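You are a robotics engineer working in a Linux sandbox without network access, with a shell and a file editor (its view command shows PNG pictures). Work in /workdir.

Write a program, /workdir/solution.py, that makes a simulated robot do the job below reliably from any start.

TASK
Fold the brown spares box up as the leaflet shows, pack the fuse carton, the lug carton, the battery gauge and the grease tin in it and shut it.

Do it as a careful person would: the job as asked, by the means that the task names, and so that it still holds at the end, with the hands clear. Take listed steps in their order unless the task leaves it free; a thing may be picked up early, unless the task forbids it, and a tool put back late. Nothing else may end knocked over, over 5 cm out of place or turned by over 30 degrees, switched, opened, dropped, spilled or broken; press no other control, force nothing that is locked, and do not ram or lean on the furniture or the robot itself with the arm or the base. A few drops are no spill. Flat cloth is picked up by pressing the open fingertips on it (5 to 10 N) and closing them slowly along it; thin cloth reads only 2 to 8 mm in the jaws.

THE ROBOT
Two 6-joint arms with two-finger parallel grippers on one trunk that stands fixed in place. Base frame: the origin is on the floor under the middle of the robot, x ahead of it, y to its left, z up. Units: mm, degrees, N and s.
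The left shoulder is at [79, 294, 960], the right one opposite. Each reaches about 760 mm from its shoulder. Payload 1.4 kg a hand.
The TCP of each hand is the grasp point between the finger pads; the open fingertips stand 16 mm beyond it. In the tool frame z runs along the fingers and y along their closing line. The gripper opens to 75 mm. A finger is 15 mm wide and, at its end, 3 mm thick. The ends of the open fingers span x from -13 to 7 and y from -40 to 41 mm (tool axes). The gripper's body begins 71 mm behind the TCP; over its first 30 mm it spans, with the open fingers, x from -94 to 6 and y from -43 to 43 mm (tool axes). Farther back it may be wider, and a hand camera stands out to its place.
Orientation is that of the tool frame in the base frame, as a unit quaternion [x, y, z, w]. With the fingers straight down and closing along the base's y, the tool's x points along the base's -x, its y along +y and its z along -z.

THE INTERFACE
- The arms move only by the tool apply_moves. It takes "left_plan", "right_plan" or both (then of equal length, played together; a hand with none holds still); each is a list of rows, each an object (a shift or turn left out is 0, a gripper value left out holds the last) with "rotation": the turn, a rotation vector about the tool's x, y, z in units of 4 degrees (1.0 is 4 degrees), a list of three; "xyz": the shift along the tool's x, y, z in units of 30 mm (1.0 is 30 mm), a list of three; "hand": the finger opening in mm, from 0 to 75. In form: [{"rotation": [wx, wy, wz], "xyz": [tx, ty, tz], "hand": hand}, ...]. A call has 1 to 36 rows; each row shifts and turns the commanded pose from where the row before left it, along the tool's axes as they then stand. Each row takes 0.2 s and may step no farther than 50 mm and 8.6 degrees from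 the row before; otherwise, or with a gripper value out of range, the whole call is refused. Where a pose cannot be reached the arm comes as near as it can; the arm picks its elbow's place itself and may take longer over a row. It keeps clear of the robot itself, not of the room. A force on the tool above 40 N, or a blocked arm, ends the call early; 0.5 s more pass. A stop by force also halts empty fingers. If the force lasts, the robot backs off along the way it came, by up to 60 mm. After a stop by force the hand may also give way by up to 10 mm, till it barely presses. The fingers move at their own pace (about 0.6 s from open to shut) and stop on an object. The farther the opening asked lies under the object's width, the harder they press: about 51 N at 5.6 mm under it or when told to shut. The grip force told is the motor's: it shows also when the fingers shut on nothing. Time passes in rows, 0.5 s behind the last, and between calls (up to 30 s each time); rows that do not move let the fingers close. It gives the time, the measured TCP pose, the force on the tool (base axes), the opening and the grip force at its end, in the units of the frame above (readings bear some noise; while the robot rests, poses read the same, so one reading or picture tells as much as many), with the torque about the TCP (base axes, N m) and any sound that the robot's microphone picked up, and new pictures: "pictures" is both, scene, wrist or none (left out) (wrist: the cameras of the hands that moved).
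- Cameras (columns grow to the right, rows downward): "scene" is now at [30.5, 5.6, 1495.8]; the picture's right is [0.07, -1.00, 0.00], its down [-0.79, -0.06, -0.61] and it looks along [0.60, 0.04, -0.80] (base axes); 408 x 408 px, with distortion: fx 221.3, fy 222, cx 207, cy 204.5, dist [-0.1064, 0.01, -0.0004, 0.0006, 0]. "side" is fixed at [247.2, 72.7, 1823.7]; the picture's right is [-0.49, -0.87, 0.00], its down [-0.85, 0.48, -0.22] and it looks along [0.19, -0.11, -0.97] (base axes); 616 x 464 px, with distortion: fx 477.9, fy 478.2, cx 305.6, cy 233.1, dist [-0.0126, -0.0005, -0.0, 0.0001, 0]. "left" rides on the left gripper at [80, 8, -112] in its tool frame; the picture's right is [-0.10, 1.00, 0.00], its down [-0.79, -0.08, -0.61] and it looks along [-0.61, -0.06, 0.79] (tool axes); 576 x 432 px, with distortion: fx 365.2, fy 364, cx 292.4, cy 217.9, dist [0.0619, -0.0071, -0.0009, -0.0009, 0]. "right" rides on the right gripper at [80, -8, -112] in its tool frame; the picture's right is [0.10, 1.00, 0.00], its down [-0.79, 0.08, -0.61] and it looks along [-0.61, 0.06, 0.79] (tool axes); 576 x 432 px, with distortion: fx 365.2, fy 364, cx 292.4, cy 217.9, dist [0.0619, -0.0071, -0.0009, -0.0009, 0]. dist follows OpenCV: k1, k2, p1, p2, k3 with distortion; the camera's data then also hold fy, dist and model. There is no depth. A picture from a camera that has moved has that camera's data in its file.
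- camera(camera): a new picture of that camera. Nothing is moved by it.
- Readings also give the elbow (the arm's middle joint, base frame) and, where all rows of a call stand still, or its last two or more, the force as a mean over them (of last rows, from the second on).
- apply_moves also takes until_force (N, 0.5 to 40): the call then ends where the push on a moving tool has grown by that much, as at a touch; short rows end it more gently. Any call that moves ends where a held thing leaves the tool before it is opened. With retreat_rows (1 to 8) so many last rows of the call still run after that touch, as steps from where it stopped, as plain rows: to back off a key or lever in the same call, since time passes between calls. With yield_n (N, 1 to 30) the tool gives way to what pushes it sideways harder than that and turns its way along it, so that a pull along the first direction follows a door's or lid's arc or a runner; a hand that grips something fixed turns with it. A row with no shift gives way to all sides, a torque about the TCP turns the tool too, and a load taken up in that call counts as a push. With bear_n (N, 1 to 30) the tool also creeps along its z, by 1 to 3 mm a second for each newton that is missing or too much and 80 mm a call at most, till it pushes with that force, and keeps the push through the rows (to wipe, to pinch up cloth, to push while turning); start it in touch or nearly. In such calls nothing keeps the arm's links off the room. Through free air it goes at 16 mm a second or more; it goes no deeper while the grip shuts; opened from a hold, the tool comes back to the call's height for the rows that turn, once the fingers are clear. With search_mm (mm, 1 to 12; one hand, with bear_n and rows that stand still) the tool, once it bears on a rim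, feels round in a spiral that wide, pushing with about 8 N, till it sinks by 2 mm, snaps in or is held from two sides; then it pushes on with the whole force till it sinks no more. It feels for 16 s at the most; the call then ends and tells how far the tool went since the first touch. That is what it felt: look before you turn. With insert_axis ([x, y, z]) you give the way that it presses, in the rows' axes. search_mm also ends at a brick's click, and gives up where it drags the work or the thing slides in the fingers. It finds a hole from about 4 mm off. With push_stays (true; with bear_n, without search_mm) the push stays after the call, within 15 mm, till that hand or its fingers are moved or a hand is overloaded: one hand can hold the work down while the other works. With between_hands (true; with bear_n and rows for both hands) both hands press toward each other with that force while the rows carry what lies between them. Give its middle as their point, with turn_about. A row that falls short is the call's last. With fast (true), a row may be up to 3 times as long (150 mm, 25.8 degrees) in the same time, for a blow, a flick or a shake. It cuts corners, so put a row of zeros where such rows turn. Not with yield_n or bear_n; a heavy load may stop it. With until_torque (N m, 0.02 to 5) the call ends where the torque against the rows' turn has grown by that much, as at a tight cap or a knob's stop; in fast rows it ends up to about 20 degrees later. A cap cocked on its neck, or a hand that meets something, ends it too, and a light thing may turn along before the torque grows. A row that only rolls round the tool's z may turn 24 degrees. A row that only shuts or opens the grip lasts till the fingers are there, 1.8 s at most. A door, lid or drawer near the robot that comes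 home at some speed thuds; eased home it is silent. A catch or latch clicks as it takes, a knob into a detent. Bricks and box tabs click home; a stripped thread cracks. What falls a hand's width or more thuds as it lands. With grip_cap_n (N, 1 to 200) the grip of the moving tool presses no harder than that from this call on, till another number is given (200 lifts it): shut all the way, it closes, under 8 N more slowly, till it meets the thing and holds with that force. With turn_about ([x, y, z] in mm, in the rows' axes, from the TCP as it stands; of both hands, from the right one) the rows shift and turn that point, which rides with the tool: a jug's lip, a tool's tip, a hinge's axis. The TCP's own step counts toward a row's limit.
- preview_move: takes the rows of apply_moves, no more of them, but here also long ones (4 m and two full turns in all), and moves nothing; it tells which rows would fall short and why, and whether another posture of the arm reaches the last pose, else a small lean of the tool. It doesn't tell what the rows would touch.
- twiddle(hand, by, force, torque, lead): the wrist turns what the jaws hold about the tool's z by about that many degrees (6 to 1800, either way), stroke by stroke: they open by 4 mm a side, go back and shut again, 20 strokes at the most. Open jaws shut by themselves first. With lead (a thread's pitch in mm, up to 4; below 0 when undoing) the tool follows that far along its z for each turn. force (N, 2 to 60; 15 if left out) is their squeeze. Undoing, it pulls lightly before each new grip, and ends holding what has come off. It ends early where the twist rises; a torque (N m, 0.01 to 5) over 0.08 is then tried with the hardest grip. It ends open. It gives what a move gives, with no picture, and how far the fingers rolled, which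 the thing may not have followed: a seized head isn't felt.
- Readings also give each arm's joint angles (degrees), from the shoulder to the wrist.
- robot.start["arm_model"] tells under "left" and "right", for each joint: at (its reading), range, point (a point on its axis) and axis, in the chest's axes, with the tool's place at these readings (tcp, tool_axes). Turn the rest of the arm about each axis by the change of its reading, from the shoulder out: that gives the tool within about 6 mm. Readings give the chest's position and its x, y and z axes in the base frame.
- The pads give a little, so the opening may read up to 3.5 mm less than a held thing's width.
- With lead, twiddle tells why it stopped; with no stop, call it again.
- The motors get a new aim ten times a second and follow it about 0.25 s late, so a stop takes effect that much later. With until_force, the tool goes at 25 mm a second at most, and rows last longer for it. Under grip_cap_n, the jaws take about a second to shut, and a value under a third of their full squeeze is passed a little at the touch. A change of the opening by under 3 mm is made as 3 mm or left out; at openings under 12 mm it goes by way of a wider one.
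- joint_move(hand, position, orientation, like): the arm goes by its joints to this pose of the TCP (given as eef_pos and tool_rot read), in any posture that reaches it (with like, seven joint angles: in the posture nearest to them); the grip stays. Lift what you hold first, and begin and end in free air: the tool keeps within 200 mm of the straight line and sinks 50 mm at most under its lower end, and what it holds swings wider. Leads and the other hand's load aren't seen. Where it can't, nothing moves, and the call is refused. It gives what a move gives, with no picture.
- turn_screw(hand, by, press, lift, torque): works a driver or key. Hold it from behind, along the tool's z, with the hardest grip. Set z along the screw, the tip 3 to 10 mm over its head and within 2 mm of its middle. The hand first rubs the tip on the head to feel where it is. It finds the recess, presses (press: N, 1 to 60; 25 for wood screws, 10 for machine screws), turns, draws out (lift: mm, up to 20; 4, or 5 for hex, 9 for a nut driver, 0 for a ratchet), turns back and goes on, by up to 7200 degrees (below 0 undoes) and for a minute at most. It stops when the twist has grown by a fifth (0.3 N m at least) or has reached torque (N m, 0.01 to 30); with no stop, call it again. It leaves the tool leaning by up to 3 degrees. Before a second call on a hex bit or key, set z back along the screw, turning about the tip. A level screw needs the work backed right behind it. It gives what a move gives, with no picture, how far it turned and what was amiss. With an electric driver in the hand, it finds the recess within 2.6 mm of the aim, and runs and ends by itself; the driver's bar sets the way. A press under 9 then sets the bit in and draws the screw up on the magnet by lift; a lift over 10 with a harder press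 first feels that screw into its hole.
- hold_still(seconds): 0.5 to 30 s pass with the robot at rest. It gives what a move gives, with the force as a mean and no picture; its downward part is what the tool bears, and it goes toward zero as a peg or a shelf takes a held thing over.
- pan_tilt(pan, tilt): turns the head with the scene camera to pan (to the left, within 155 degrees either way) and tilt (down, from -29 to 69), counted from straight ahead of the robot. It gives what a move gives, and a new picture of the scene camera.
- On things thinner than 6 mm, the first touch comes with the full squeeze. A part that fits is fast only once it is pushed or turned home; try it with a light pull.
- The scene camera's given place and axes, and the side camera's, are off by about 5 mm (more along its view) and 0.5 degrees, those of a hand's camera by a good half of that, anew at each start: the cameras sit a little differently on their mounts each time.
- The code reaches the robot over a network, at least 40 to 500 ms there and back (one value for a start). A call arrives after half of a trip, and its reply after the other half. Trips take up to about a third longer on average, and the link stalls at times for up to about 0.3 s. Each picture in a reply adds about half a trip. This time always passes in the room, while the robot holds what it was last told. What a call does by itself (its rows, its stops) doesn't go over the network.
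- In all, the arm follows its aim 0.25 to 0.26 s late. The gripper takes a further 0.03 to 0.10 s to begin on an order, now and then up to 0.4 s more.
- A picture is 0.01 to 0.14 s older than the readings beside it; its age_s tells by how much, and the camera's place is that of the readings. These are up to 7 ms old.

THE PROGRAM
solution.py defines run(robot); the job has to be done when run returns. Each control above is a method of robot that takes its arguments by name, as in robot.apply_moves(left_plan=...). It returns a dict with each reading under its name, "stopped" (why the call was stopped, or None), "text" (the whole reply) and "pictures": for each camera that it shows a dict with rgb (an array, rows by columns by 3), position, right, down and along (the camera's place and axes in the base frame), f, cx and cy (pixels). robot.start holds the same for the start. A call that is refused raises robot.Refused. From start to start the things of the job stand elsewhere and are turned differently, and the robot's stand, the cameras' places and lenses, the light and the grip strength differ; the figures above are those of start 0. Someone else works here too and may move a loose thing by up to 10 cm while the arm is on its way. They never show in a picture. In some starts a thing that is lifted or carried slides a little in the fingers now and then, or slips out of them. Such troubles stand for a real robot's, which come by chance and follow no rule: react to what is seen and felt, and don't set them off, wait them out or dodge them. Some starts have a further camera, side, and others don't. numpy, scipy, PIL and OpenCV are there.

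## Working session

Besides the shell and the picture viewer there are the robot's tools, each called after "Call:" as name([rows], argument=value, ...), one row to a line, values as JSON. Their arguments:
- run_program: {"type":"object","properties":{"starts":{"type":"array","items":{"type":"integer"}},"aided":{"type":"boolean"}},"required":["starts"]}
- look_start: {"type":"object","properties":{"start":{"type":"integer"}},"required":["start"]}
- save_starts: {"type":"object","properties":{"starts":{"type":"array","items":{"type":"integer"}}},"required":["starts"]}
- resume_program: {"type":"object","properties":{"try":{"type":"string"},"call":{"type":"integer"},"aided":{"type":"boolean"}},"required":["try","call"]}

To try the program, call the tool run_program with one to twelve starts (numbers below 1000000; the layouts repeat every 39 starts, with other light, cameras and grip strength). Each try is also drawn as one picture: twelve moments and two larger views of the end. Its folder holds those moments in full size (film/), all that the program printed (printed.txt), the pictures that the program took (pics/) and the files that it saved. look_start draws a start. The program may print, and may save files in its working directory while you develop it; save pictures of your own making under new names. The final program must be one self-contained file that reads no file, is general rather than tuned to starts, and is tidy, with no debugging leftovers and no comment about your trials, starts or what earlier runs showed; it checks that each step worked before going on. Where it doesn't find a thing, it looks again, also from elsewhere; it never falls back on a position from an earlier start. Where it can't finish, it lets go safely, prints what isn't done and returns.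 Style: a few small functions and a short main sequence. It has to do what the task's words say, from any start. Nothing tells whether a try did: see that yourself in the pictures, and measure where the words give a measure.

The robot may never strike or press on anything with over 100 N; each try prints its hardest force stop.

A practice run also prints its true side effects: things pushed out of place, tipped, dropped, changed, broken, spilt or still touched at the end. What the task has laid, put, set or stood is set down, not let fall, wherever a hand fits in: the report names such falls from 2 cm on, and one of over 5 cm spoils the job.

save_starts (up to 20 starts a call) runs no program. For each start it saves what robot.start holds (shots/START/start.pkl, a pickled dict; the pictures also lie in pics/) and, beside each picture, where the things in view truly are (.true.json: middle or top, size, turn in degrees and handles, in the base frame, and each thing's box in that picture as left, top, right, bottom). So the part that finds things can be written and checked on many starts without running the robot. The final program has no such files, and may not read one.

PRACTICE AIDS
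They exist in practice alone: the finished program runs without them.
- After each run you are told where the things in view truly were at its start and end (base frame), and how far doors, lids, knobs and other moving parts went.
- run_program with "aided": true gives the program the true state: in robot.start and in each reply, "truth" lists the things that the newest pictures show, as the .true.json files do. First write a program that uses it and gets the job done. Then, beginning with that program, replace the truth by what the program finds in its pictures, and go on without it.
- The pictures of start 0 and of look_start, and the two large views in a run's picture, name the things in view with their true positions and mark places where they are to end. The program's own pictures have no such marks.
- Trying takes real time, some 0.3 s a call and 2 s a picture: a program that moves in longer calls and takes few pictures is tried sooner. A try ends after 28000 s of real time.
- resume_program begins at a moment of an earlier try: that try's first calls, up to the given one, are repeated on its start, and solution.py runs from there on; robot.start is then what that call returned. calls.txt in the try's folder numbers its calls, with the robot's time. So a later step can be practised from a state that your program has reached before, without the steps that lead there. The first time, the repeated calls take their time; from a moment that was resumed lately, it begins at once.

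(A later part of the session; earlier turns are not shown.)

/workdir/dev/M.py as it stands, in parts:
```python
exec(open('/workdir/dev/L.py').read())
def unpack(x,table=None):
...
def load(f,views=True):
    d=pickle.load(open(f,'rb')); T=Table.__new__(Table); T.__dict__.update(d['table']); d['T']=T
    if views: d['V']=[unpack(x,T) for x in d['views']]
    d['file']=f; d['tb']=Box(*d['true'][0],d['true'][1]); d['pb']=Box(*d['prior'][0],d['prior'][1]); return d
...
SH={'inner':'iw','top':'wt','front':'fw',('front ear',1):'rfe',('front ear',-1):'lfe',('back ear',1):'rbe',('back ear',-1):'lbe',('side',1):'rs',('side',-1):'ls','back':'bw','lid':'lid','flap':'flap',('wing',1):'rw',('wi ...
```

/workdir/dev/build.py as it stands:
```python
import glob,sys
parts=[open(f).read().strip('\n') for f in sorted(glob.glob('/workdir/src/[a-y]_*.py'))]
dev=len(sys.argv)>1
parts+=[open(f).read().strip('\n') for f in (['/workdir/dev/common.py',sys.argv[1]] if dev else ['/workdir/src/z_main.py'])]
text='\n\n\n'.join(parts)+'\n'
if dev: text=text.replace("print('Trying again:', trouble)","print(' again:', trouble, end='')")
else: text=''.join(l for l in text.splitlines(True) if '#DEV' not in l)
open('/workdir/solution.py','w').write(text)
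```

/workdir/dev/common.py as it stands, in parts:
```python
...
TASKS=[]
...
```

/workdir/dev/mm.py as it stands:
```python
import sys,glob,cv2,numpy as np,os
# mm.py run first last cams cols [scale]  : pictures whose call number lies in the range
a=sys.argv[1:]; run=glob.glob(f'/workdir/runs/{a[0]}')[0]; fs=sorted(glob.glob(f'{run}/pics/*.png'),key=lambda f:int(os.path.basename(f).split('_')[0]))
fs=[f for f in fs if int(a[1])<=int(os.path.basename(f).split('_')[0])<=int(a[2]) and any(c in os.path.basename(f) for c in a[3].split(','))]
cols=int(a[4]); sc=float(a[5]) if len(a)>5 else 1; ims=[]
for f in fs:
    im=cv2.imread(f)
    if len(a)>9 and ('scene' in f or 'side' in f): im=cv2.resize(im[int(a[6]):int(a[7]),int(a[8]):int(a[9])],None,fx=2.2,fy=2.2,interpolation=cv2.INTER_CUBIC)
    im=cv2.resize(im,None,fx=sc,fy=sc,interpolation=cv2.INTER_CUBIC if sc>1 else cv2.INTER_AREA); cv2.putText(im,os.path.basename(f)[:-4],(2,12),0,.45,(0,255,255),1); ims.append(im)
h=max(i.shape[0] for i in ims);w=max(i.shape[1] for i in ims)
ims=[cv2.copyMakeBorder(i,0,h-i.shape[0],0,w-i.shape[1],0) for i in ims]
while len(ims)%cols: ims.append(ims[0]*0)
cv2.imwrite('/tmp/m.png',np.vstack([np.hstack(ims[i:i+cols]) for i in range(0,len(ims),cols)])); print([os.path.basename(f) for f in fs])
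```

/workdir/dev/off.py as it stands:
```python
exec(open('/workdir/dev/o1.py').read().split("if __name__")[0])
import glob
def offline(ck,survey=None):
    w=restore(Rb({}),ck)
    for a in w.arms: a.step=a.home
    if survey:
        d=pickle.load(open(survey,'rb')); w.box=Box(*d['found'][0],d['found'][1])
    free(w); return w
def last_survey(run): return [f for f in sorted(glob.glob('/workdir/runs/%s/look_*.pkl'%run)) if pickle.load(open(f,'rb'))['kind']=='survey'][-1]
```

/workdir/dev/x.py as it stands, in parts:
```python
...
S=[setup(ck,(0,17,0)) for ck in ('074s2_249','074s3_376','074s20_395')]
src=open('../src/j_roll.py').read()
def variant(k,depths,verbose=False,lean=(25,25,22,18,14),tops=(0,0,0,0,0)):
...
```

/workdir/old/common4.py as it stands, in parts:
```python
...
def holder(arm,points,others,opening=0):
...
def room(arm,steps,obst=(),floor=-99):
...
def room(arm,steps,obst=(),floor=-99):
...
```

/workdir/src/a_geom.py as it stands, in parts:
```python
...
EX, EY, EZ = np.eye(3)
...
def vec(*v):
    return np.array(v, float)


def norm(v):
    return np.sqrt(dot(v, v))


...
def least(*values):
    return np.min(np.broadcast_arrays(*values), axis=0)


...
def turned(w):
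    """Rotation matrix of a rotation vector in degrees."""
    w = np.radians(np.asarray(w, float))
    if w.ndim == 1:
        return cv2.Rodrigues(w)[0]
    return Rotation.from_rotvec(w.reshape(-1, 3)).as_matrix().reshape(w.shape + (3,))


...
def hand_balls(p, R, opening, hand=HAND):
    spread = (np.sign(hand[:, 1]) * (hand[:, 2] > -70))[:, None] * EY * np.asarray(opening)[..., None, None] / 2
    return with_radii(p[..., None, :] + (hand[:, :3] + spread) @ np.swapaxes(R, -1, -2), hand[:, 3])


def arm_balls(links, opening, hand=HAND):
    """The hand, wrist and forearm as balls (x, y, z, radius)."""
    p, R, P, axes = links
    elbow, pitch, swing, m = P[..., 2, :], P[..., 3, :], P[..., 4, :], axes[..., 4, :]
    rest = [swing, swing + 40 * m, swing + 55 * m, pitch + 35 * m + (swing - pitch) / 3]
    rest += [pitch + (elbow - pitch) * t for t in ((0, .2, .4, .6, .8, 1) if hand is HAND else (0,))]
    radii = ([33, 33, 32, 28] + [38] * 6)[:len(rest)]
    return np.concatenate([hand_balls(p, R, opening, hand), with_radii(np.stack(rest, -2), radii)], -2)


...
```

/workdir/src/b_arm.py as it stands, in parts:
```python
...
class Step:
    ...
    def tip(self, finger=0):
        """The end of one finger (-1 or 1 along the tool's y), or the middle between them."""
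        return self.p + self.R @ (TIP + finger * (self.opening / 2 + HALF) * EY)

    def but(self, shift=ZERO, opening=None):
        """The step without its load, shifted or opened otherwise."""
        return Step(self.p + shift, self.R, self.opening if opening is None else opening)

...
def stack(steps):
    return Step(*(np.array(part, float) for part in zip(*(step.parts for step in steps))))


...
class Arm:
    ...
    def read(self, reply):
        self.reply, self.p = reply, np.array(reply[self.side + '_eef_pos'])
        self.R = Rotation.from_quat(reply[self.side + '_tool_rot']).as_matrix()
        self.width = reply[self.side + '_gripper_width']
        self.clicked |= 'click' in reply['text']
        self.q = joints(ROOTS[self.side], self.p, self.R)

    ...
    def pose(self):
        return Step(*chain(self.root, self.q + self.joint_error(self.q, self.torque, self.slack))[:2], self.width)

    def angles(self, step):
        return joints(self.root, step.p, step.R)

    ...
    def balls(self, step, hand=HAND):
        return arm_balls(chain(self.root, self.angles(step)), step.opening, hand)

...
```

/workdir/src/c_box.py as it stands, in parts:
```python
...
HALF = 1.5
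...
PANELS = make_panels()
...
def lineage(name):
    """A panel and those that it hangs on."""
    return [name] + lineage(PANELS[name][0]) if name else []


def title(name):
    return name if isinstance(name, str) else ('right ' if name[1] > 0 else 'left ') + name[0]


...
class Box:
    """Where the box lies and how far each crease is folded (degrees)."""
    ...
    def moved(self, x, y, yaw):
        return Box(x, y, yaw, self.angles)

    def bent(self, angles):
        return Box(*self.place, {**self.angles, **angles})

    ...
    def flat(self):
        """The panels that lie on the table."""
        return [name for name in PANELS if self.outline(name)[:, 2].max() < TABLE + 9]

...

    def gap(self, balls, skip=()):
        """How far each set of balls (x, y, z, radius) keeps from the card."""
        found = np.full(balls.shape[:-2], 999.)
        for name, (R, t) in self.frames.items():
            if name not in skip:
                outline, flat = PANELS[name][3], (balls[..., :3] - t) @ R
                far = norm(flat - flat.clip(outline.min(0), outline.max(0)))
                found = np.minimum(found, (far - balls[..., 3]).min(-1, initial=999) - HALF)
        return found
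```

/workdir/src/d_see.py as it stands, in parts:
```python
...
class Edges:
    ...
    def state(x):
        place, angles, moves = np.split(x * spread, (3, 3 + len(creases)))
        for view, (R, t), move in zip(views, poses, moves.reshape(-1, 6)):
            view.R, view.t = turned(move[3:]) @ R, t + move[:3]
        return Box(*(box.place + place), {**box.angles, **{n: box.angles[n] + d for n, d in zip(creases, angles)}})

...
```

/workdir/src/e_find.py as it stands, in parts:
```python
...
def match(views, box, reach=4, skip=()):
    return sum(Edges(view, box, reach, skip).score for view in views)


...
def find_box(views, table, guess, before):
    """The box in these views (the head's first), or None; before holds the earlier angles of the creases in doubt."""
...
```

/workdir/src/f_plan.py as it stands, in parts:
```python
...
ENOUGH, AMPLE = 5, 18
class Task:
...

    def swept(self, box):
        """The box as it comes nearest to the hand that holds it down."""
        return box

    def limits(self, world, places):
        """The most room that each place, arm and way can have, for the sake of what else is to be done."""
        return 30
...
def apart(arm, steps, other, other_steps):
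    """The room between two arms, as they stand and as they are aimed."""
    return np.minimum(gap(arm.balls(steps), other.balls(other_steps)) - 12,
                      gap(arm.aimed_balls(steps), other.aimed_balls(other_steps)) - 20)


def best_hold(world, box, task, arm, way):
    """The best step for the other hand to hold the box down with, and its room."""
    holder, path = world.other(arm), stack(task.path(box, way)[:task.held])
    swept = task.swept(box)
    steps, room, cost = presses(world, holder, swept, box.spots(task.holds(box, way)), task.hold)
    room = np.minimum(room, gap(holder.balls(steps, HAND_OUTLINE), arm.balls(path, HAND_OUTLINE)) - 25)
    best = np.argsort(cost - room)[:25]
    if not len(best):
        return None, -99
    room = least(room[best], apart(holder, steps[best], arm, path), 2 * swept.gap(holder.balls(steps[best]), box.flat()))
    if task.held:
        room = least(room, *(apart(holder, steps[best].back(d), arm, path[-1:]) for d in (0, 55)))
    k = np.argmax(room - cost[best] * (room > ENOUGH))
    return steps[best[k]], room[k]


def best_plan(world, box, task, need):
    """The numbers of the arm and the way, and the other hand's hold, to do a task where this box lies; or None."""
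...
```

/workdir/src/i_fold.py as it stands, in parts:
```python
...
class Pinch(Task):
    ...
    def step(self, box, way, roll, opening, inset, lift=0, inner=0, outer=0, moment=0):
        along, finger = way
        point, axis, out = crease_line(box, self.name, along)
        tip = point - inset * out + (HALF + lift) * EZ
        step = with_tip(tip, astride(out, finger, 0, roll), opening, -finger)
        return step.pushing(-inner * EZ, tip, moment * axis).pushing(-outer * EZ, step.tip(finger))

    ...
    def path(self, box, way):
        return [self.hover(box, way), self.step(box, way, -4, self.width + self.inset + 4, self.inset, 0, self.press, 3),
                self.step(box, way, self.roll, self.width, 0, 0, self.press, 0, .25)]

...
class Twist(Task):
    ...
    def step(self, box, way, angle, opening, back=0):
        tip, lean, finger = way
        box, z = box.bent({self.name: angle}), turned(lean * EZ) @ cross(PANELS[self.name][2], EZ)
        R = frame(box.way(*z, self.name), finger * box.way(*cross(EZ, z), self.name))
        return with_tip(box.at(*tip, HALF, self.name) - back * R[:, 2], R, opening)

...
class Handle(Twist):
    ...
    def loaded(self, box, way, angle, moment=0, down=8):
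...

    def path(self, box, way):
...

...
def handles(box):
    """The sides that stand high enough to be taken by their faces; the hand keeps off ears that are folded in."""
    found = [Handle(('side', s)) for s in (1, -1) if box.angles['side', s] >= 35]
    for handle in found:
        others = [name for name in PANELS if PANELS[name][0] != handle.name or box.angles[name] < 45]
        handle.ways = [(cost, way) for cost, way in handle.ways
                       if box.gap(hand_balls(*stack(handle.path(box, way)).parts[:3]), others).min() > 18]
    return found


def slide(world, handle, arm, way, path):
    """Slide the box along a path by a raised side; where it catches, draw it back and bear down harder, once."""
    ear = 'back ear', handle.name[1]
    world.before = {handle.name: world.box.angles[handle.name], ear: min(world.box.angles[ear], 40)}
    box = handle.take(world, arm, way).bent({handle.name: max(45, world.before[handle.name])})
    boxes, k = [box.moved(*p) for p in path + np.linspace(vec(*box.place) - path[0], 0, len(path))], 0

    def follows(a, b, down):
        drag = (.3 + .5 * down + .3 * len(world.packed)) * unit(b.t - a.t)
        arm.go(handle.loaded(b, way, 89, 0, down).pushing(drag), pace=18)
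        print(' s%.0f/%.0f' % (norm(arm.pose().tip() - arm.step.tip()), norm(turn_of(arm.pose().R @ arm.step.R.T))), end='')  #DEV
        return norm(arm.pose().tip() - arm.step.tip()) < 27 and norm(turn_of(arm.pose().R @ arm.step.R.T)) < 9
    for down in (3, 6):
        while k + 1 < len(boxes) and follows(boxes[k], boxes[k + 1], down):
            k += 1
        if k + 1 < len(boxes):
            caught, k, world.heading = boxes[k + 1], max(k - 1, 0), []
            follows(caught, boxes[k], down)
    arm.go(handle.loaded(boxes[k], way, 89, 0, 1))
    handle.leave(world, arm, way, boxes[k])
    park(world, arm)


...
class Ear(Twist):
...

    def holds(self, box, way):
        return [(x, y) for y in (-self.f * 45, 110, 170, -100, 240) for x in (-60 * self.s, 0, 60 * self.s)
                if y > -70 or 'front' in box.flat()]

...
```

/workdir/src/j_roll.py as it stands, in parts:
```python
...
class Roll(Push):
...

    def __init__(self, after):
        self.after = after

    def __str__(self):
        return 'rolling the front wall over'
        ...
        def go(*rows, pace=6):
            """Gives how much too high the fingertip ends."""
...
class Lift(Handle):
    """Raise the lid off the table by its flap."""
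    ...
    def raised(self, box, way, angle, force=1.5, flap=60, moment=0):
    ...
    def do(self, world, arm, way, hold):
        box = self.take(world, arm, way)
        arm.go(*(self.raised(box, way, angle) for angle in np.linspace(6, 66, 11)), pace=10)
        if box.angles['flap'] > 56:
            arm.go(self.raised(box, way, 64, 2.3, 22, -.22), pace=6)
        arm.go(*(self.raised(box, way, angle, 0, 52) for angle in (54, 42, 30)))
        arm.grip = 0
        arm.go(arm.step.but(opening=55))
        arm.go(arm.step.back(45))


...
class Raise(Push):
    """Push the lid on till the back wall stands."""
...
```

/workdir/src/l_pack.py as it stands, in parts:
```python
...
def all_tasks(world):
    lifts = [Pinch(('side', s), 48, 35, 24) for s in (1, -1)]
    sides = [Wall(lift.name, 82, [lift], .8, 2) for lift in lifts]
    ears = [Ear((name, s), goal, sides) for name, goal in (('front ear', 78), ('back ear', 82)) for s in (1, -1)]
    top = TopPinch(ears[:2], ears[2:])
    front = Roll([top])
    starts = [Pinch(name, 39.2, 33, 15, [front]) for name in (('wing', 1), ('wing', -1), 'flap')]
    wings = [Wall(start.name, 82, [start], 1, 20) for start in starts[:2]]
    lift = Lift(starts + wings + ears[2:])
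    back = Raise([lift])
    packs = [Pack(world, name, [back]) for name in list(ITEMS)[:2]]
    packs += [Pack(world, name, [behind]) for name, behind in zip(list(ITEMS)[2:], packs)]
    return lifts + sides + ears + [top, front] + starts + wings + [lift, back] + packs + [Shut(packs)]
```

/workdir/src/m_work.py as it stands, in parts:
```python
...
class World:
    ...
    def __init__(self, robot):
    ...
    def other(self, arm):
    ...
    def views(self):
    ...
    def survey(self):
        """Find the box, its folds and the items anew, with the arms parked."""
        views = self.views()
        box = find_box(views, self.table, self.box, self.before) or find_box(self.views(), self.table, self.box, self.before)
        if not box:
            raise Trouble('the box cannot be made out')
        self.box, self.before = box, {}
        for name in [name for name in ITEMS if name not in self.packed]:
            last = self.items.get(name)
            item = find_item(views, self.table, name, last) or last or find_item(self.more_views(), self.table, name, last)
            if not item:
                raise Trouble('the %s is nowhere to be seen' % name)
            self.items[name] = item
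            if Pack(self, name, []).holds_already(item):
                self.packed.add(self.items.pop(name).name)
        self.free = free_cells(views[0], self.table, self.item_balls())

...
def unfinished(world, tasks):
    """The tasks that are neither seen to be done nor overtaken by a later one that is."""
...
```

View /workdir/runs/093_start63/film.png

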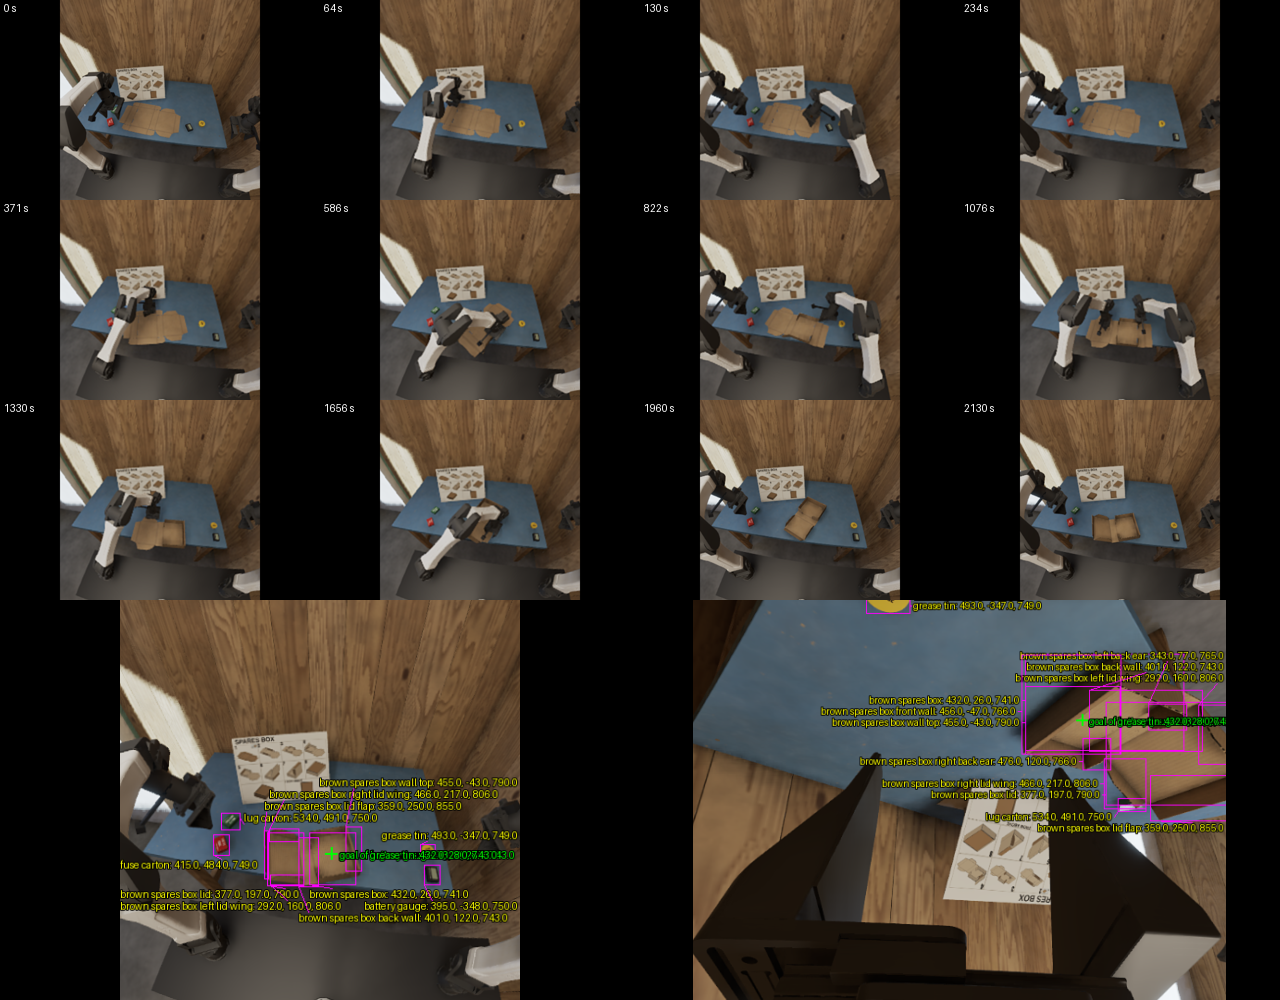

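```bash
cd /workdir && python3 dev/mm.py 093_start63 782 804 left,right,scene 3 0.75; cd dev; cat > d64.py <<'E'
exec(open('off.py').read())
w=offline('092s63_698'); w.box=w.box.moved(610,0,63); box=w.box; P=unfinished(w,TASKS); t=[t for t in P if isinstance(t,Lift)][0]
way=[x for _,x in t.ways if norm(np.hstack(x)-(-30,287,45,-1))<2][0]; arm=w.arms[1]; h,room=best_hold(w,box,t,arm,way); o=w.other(arm)
print('hold',((h.tip()-box.t)@box.R).round(),room,'z axis',h.R[:,2]@box.R,'x',h.R[:,0]@box.R)
for a in (0,20,35,50,66):
    b=box.bent({'back':.85*a,'lid':.15*a}); print(a,[ (title(n),int(b.gap(o.balls(h),[m for m in PANELS if m!=n]))) for n in PANELS if n!='base' and b.gap(o.balls(h),[m for m in PANELS if m!=n])<40], gap(arm.balls(t.raised(box,way,a)),o.balls(h)).round())
E
OMP_NUM_THREADS=1 python3 d64.py
```

```text
['782_scene.png', '783_left.png', '784_right.png', '786_left.png', '790_right.png', '802_scene.png', '803_left.png', '804_right.png']
hold [ 0. 30.  3.] 12.61606799790718 z axis [-0.2 -0.5 -0.9] x [-1.   0.3  0. ]
0 [('back', 32), ('right side', 9), ('right back ear', 6), ('right wing', 39)] 104.0
20 [('back', 32), ('right side', 9), ('right back ear', 6), ('right wing', 19)] 58.0
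35 [('back', 32), ('lid', 32), ('right side', 9), ('right back ear', 6), ('right wing', 4), ('left wing', 30)] 42.0
50 [('back', 23), ('lid', 17), ('flap', 25), ('right side', 9), ('right back ear', 6), ('right wing', -8), ('left wing', 17)] 51.0
66 [('back', 14), ('lid', -4), ('flap', -17), ('right side', 9), ('right back ear', 6), ('right wing', -18), ('left wing', 15)] 58.0
```

View /tmp/m.png

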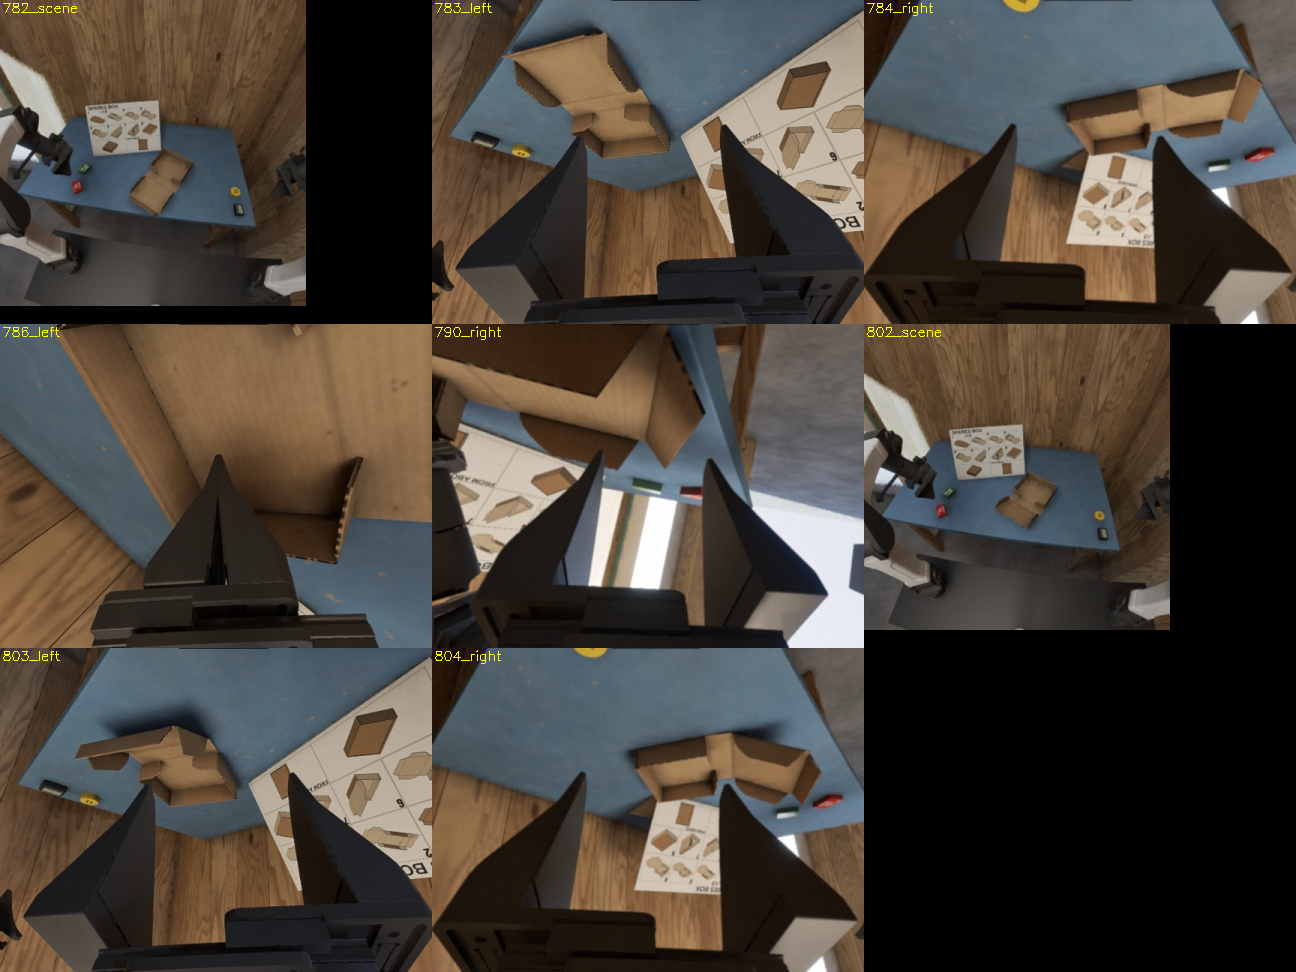

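```bash
cd /workdir && python3 - <<'E'
import sys; sys.path.insert(0,'/workdir/dev'); from ed import *
sub('i_fold.py','''        others = [name for name in PANELS if PANELS[name][0] != handle.name or box.angles[name] < 45]
        handle.ways = [(cost, way) for cost, way in handle.ways
                       if box.gap(hand_balls(*stack(handle.path(box, way)).parts[:3]), others).min() > 18]
''','''        handle.touches = [name for name in handle.touches if name == handle.name or box.angles[name] < 45]
''')
sub('i_fold.py','''    ear = 'back ear', handle.name[1]
    world.before = {handle.name: world.box.angles[handle.name], ear: min(world.box.angles[ear], 40)}
''','''    world.before = {name: world.box.angles[name] for name in (handle.name, ('back ear', handle.name[1]))}
''')
sub('c_box.py','''    def gap(self, balls, skip=()):
        """How far each set of balls (x, y, z, radius) keeps from the card."""
        found = np.full(balls.shape[:-2], 999.)
''','''    def loose_ears(self):
        """The back ears that are folded in and not yet held by the back wall; one that is brushed open bars that wall."""
        return [('back ear', s) for s in (1, -1) if self.angles['back ear', s] > 45 and self.angles['back'] < 30]

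    def gap(self, balls, skip=()):
        """How far each set of balls (x, y, z, radius) keeps from the card, less a margin at loose ears."""
        found, ears = np.full(balls.shape[:-2], 999.), self.loose_ears()
''')
sub('c_box.py','''.min(-1, initial=999) - HALF)''','''.min(-1, initial=999) - HALF - 18 * (name in ears))''')
sub('a_geom.py','''    radii = ([33, 33, 32, 28] + [38] * 6)[:len(rest)]''','''    radii = ([33, 33, 32, 28, 38] + [46] * 5)[:len(rest)]''')
sub('f_plan.py','''    room = least(room[best], apart(holder, steps[best], arm, path), 2 * swept.gap(holder.balls(steps[best]), box.flat()))
''','''    room = least(room[best], apart(holder, steps[best], arm, path),
                 *(2 * state.gap(holder.balls(steps[best]), state.flat()) for state in (box, swept)))
''')
sub('j_roll.py','''    def __init__(self, after):
        super().__init__('flap', 0, after)
        self.touches, self.result = ['flap'], {'back': 19, 'lid': 0, 'flap': 46}
''','''    def __init__(self, after, behind):
        super().__init__('flap', 0, after)
        self.behind, self.touches, self.result = behind, ['flap'], {'back': 19, 'lid': 0, 'flap': 46}
''')
sub('j_roll.py','''    def holds(self, box, way):
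        return [(x, y) for y in (30, 0, 55) for x in (0, 45, -45)]
''','''    def swept(self, box):
        return box.bent({'back': 56, 'lid': 10, 'flap': 60})

    def holds(self, box, way):
        return [(x, y) for y in (30, 0, -25) for x in (0, 45, -45)]
''')
sub('l_pack.py','''    lift = Lift(starts + wings + ears[2:])
    back = Raise([lift])
''','''    lift = Lift(starts + wings, ears[2:])
    back = Raise([lift] + ears[2:])
''')
sub('m_work.py','''        views = self.views()
        box = find_box(views, self.table, self.box, self.before) or find_box(self.views(), self.table, self.box, self.before)
''','''        views, before = self.views(), {**self.before, **dict.fromkeys(self.box.loose_ears(), 40)}
        box = find_box(views, self.table, self.box, before) or find_box(self.views(), self.table, self.box, before)
''')
E
cd dev; cat > d65.py <<'E'
exec(open('M.py').read())
import glob
fs=sorted(glob.glob('../runs/09[2-3]_start*/look_*.pkl'))[int(sys.argv[1])::2]
for f in fs:
    d=pickle.load(open(f,'rb'))
    if d['kind']!='survey': continue
    pb=Box(*d['prior'][0],d['prior'][1]); E=pb.loose_ears()
    if not E: continue
    d=load(f); t0=time.time(); b=find_box(d['V'][:3],d['T'],pb,{**d['before'],**dict.fromkeys(E,40)}); T=d['true'][1]; F=d['found'][1]
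    if not b: print(f[8:],'NONE'); continue
    print(f[8:],d['doing'][:22],'|',' '.join('%s %.0f/%.0f/%.0f'%(SH[n],T.get(n,0),F[n],b.angles[n]) for n in PANELS if n in E or abs(F[n]-b.angles[n])>2.5),'%.1fs'%(time.time()-t0),flush=True)
E
export OMP_NUM_THREADS=1; time (python3 d65.py 0 > /tmp/a0 & python3 d65.py 1 > /tmp/a1; wait); cat /tmp/a0 /tmp/a1 | sort > /tmp/a; wc -l /tmp/a; python3 - <<'E'
import re
for l in open('/tmp/a'):
    m=re.findall(r'(\w+) (-?\d+)/(-?\d+)/(-?\d+)',l)
    if 'NONE' in l or any((n[-2:]=='be' and (int(c)<81 or int(a)<81 or int(c)>100)) or (n[-2:]!='be' and abs(int(c)-int(a))>abs(int(b)-int(a))+2) for n,a,b,c in m): print(l,end='')
E
```

```text
247 /tmp/a
092_start57/look_0303.pkl DO folding the left ba | rbe 85/84/81 lbe -22/86/89 1.5s
092_start57/look_0542.pkl DO lifting the right w | rs 90/89/94 rbe 84/84/86 lbe 85/85/84 2.1s
092_start57/look_0594.pkl DO raising the lid l [ | flap 45/44/32 rs 90/89/92 rbe 87/84/89 lbe 87/90/89 3.5s
092_start58/look_0331.pkl SLIDE r -1 [473. -40.  | rbe 84/86/76 2.1s
092_start58/look_0354.pkl DO folding the left fr | rbe 84/86/76 1.7s
092_start58/look_0376.pkl DO folding the left ba | rbe 84/86/77 lbe -25/86/86 1.5s
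092_start58/look_0390.pkl DO lifting the top r [ | rbe 84/86/76 lbe 85/86/82 1.8s
092_start58/look_0418.pkl DO lifting the top r [ | rbe 84/86/77 lbe 85/86/83 1.9s
092_start58/look_0624.pkl SLIDE l -1 [ 312. -153 | rbe 84/86/85 lbe 76/76/76 2.1s
092_start58/look_0639.pkl DO folding the left wi | rbe 84/86/85 lbe 76/76/75 1.9s
092_start58/look_0659.pkl DO raising the lid l [ | bw 6/8/11 lid -0/20/16 rbe 84/86/84 lbe 76/76/78 3.3s
092_start60/look_0369.pkl SLIDE l 1 [433. 240. 1 | rbe 85/86/86 ls 88/88/91 lbe 85/91/87 2.1s
092_start60/look_0391.pkl DO folding the right f | rbe 85/86/85 ls 87/88/91 lbe 85/91/86 2.0s
092_start60/look_0405.pkl DO lifting the top l [ | rbe 85/86/85 ls 87/88/91 lbe 85/91/86 1.7s
092_start60/look_0419.pkl DO lifting the top l [ | rbe 85/86/85 ls 88/88/91 lbe 85/91/86 1.7s
092_start60/look_0570.pkl DO lifting the left wi | rbe 84/89/89 ls 91/88/91 lbe 85/91/88 lw 61/60/69 1.6s
092_start60/look_0679.pkl SLIDE l 1 [394. 182. 1 | rs 90/94/91 rbe 32/88/32 ls 91/88/93 lbe 85/91/90 2.0s
092_start60/look_0701.pkl DO raising the lid r [ | bw 0/14/20 lid -0/16/6 flap 40/53/63 rs 89/94/90 rbe 32/88/33 ls 91/88/93 lbe 85/91/90 3.1s
092_start62/look_0254.pkl DO folding the right b | rbe -24/86/86 0.5s
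092_start62/look_0449.pkl DO lifting the left wi | rs 91/90/94 rbe 84/86/86 ls 91/85/91 lbe 85/87/85 lw 18/13/2 1.8s
092_start64/look_0379.pkl DO folding the left ba | rbe 85/82/84 lbe -25/86/83 1.5s
092_start64/look_0461.pkl DO rolling the front w | rs 91/91/94 rbe 85/82/84 ls 91/86/90 lbe 85/86/86 1.6s
092_start64/look_0489.pkl DO lifting the right w | rs 91/91/94 rbe 85/82/84 ls 91/86/90 lbe 85/86/86 2.2s
092_start64/look_0503.pkl DO lifting the flap l  | rs 91/91/94 rbe 85/82/85 ls 91/86/90 lbe 85/86/85 2.0s
092_start64/look_0517.pkl DO lifting the flap l  | rs 91/91/94 rbe 85/82/87 ls 91/86/90 lbe 85/86/86 2.0s
092_start65/look_0298.pkl DO folding the right b | rbe -24/83/83 0.5s
092_start65/look_0320.pkl DO folding the left ba | rbe 84/83/86 lbe -23/87/89 1.6s
092_start66/look_0252.pkl DO folding the right b | rbe -22/87/87 0.5s
092_start67/look_0609.pkl SLIDE r 1 [293.  80. 2 | rbe 84/78/80 lbe 87/87/88 2.2s
092_start67/look_0624.pkl DO folding the right w | rbe 79/78/79 ls 90/91/94 lbe 87/87/90 2.0s
092_start67/look_0644.pkl DO raising the lid r [ | rbe 79/78/85 ls 90/91/93 lbe 87/87/89 3.5s
092_start72/look_0324.pkl DO folding the left ba | lbe -24/86/86 0.5s
092_start74/look_0358.pkl SLIDE l 1 [ 450.   10. | rbe 85/65/65 lbe 85/86/86 2.2s
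092_start74/look_0379.pkl DO folding the right b | rbe 64/87/86 lbe 85/86/85 1.5s
092_start74/look_0572.pkl SLIDE l 1 [ 506.   26. | rbe 60/70/70 lbe 85/86/86 2.2s
092_start74/look_0586.pkl DO lifting the right w | rbe 61/70/69 lbe 85/86/86 1.8s
092_start74/look_0600.pkl DO lifting the right w | rbe 61/70/68 lbe 85/86/85 1.8s
092_start74/look_0616.pkl DO folding the right w | rbe 61/70/69 lbe 85/86/90 1.9s
092_start74/look_0645.pkl SLIDE r -1 [ 445.   15 | rbe 61/70/61 lbe 85/82/82 2.1s
092_start74/look_0746.pkl DO raising the lid r [ | bw 20/21/16 lid -0/-0/7 flap 47/46/43 rbe 86/87/91 lbe 87/83/89 3.2s
093_start63/look_0721.pkl  | rs 90/96/99 rbe 85/95/90 lbe 85/86/81 3.0s
093_start63/look_0741.pkl DO raising the lid r [ | rbe 74/95/95 lbe 85/86/89 3.1s
093_start63/look_0762.pkl SLIDE l 1 [422.  36. 3 | rbe 78/80/80 ls 90/86/89 lbe 85/86/85 2.0s
real	4m25.475s
user	7m56.883s
sys	0m1.364s
```

```bash
cd /workdir && python3 - <<'E'
import sys; sys.path.insert(0,'/workdir/dev'); from ed import *
sub('i_fold.py','''    world.before = {name: world.box.angles[name] for name in (handle.name, ('back ear', handle.name[1]))}
''','''    world.before = {handle.name: world.box.angles[handle.name],
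                    **{ear: 40 for ear in world.box.loose_ears() if handle.name in lineage(ear)}}
''')
sub('m_work.py','''        views, before = self.views(), {**self.before, **dict.fromkeys(self.box.loose_ears(), 40)}
        box = find_box(views, self.table, self.box, before) or find_box(self.views(), self.table, self.box, before)
''','''        views = self.views()
        box = find_box(views, self.table, self.box, self.before) or find_box(self.views(), self.table, self.box, self.before)
''')
sub('l_pack.py',"('back ear', 82)","('back ear', 81)")
sub('j_roll.py','''        arm.go(*(self.raised(box, way, angle) for angle in np.linspace(6, 66, 11)), pace=10)
''','''        for angles in (np.linspace(6, 48, 8), (54, 60, 66)):
            arm.go(*(self.raised(box, way, angle) for angle in angles), pace=10)
            print(' lift', ((arm.pose().tip() - arm.step.tip()) @ box.R @ turned(angles[-1] * EX)).round(), end='')  #DEV
''')
E
git diff --stat 2>/dev/null; grep -n "back ear" src/*.py; cd dev; export OMP_NUM_THREADS=1; time (N=50 python3 o1.py 0 2 4 6 8 10 17 20 > /tmp/a0 & N=50 python3 o1.py 19 21 22 24 35 29 30 31 > /tmp/a1; wait); cat /tmp/a0 /tmp/a1
```

```text
src/c_box.py:23:                ('back ear', ('side', s), (120, 73.3), (1, 0),
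src/c_box.py:132:        """The back ears that are folded in and not yet held by the back wall; one that is brushed open bars that wall."""
src/c_box.py:133:        return [('back ear', s) for s in (1, -1) if self.angles['back ear', s] > 45 and self.angles['back'] < 30]
src/l_pack.py:175:    ears = [Ear((name, s), goal, sides) for name, goal in (('front ear', 78), ('back ear', 81)) for s in (1, -1)]
Still running in the background as job /tmp/bash_jobs.1000/8fdd2f25cbe5 (pid 19191).
```

```bash
cat /tmp/a0 /tmp/a1; uptime
```

```text
0 e274 129s nd9 TPW.PWE.ee.ET..RP..PPWW.LUKKKKS
2 e266 85s nd4 (bat 416,-448)TPW.PWE.ee.ET FAIL rolling the front wall over
4 e314 87s nd5 (lug 480,384)(bat 416,-448)TTPW.PWE.eE.ET. FAIL rolling the front wall over
6 e194 96s nd5 PW(gre 416,-448).PWe.EE(fus 448,448).eTRPPPW.W.LUKKK(bat 416,-448)KS
8 e238 122s nd6 (bat 416,-448)TPPWWE.ee.ET.RPPW(gre 448,-320)..PWLUKKKKS
19 e222 139s nd10 (bat 512,-448)TP.W.PWE.ee.ET.RPPPW.WL.UKK.KK.S
21 e230 106s nd7 (bat 416,-448)(gre 512,-416)TPW..PWee.EET.RPPPW..WLUKKKKS
22 e274 200s nd11 (fus 416,448)(bat 512,448)TTPW.PWE.e.E.E.T.RP..PPW.W.LUKKKKS
24 e314 126s nd9 (bat 416,-416)TTPW.PWE.eE.E.T.R.PPW.PW.LUKK(lug 416,448)KKS
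 15:07:18 up 16:04,  0 users,  load average: 2.11, 1.95, 1.39
```

```bash
kill -- -$(cat /tmp/bash_jobs.1000/8fdd2f25cbe5/pid); cd /workdir && python3 - <<'E'
import sys; sys.path.insert(0,'/workdir/dev'); from ed import *
sub('c_box.py','- HALF - 18 * (name in ears))','- HALF - 9 * (name in ears))')
sub('i_fold.py','''        handle.touches = [name for name in handle.touches if name == handle.name or box.angles[name] < 45]
''','''        handle.touches = [name for name in handle.touches if name == handle.name or box.angles[name] < 45]
        others = [name for name in PANELS if name not in box.loose_ears()]
        handle.ways = [(cost, way) for cost, way in handle.ways
                       if box.gap(hand_balls(*handle.loaded(box, way, 87).but(opening=55).parts[:3]), others) > 9]
''')
E
cd dev; cat > d66.py <<'E'
exec(open('off.py').read())
import re
for st in (57,58,60,62,63,64,65,66,67,72,74):
    for l in open('../runs/092_start%d/printed.txt'%st):
        m=re.match(r'(\d+) t\d+ DO (rolling|raising the lid).*? ([lr]) \[(.*?)\]',l)
        if not m: continue
        w=offline('092s%d_%s'%(st,m[1])); box=w.box; P=unfinished(w,TASKS); t=[t for t in P if str(t).startswith(m[2])][0]; arm=w.arms['lr'.index(m[3])]
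        way=min((x for _,x in t.ways),key=lambda x:norm(np.hstack(x)-vec(*map(float,m[4].split())))); o=w.other(arm)
        h,room=best_hold(w,box,t,arm,way); others=[n for n in PANELS if n[0]!='back ear']
        print(st,m[2],'room %.0f'%room,h and '%s ear gap %.0f'%(((h.tip()-box.t)@box.R).round(),9+box.gap(o.balls(h),others)),'| was',l.split('[')[2].split(']')[0],'best',best_plan(w,box,t,ENOUGH) is not None)
E
OMP_NUM_THREADS=1 python3 d66.py
```

```text
57 rolling room 4 [25. 25.  3.] ear gap 13 | was  0. 45.  3. best False
57 raising the lid room 28 [-45.   0.   3.] ear gap 62 | was -45.   0.   3. best True
58 rolling room 4 [-25.  45.   3.] ear gap 11 | was -25.  45.   3. best False
58 raising the lid room 29 [45. -0.  3.] ear gap 64 | was 45. -0.  3. best True
60 rolling room 14 [ 0. 45.  3.] ear gap 16 | was -25.  45.   3. best True
60 raising the lid room 30 [0. 0. 3.] ear gap 79 | was -45.   0.   3. best True
62 rolling room 5 [-0. 45.  3.] ear gap 11 | was -25.  45.   3. best False
62 raising the lid room 27 [45. -0.  3.] ear gap 73 | was 45. -0.  3. best True
63 rolling room 4 [ 0. 45.  3.] ear gap 11 | was  0. 45.  3. best False
63 raising the lid room -10 [ 0. 30.  3.] ear gap 5 | was 45. 30.  3. best False
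64 rolling room 4 [-0. 25.  3.] ear gap 14 | was -25.  45.   3. best False
64 raising the lid room 27 [45. -0.  3.] ear gap 64 | was 45. -0.  3. best True
65 rolling room 5 [-0. 45.  3.] ear gap 11 | was -25.  45.   3. best False
65 raising the lid room 23 [45.  0.  3.] ear gap 71 | was 0. 0. 3. best True
66 rolling room 5 [-25.  45.   3.] ear gap 11 | was -25.  45.   3. best False
66 raising the lid room 24 [-45. -25.   3.] ear gap 89 | was -45.  30.   3. best True
67 rolling room 5 [-25.  45.   3.] ear gap 13 | was 25. 45.  3. best False
67 raising the lid room 25 [-45.   0.   3.] ear gap 70 | was -45.   0.   3. best True
72 rolling room 5 [ 0. 45.  3.] ear gap 18 | was -25.  45.   3. best True
72 raising the lid room 25 [45. 30.  3.] ear gap 41 | was 45. 30.  3. best True
74 rolling room 4 [-25.  25.   3.] ear gap 11 | was  0. 45.  3. best False
74 raising the lid room 24 [45. -0.  3.] ear gap 71 | was 45. -0.  3. best True
```

```bash
cd /workdir && python3 - <<'E'
import sys; sys.path.insert(0,'/workdir/dev'); from ed import *
sub('c_box.py','- HALF - 9 * (name in ears))','- HALF)')
sub('c_box.py','''keeps from the card, less a margin at loose ears."""
        found, ears = np.full(balls.shape[:-2], 999.), self.loose_ears()''','''keeps from the card."""
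        found = np.full(balls.shape[:-2], 999.)''')
sub('i_fold.py',"others) > 9]","others) > 18]")
sub('f_plan.py','''    room = least(room[best], apart(holder, steps[best], arm, path),
                 *(2 * state.gap(holder.balls(steps[best]), state.flat()) for state in (box, swept)))
''','''    room = least(room[best], apart(holder, steps[best], arm, path), 2 * swept.gap(holder.balls(steps[best]), swept.flat()))
''')
E
cd dev; sed -i 's/,9+box.gap/,box.gap/' d66.py; OMP_NUM_THREADS=1 python3 d66.py | cut -c1-100; cd ..; python3 dev/build.py dev/t14.py
```

```text
57 rolling room 16 [ 0. 45.  3.] ear gap 9 | was  0. 45.  3. best True
57 raising the lid room 28 [-45.   0.   3.] ear gap 62 | was -45.   0.   3. best True
58 rolling room 20 [-25.  45.   3.] ear gap 11 | was -25.  45.   3. best True
58 raising the lid room 29 [45. -0.  3.] ear gap 64 | was 45. -0.  3. best True
60 rolling room 23 [-25.  45.   3.] ear gap 12 | was -25.  45.   3. best True
60 raising the lid room 30 [0. 0. 3.] ear gap 79 | was -45.   0.   3. best True
62 rolling room 21 [-25.  45.   3.] ear gap 10 | was -25.  45.   3. best True
62 raising the lid room 27 [45. -0.  3.] ear gap 73 | was 45. -0.  3. best True
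63 rolling room 18 [ 0. 45.  3.] ear gap 11 | was  0. 45.  3. best True
63 raising the lid room -10 [ 0. 30.  3.] ear gap 5 | was 45. 30.  3. best False
64 rolling room 17 [-25.  45.   3.] ear gap 8 | was -25.  45.   3. best True
64 raising the lid room 27 [45. -0.  3.] ear gap 64 | was 45. -0.  3. best True
65 rolling room 17 [-25.  45.   3.] ear gap 10 | was -25.  45.   3. best True
65 raising the lid room 23 [45.  0.  3.] ear gap 71 | was 0. 0. 3. best True
66 rolling room 23 [-25.  45.   3.] ear gap 11 | was -25.  45.   3. best True
66 raising the lid room 24 [-45. -25.   3.] ear gap 89 | was -45.  30.   3. best True
67 rolling room 23 [25. 45.  3.] ear gap 12 | was 25. 45.  3. best True
67 raising the lid room 25 [-45.   0.   3.] ear gap 70 | was -45.   0.   3. best True
72 rolling room 18 [-25.  45.   3.] ear gap 9 | was -25.  45.   3. best True
72 raising the lid room 25 [45. 30.  3.] ear gap 41 | was 45. 30.  3. best True
74 rolling room 17 [ 0. 45.  3.] ear gap 13 | was  0. 45.  3. best True
74 raising the lid room 24 [45. -0.  3.] ear gap 71 | was 45. -0.  3. best True
```

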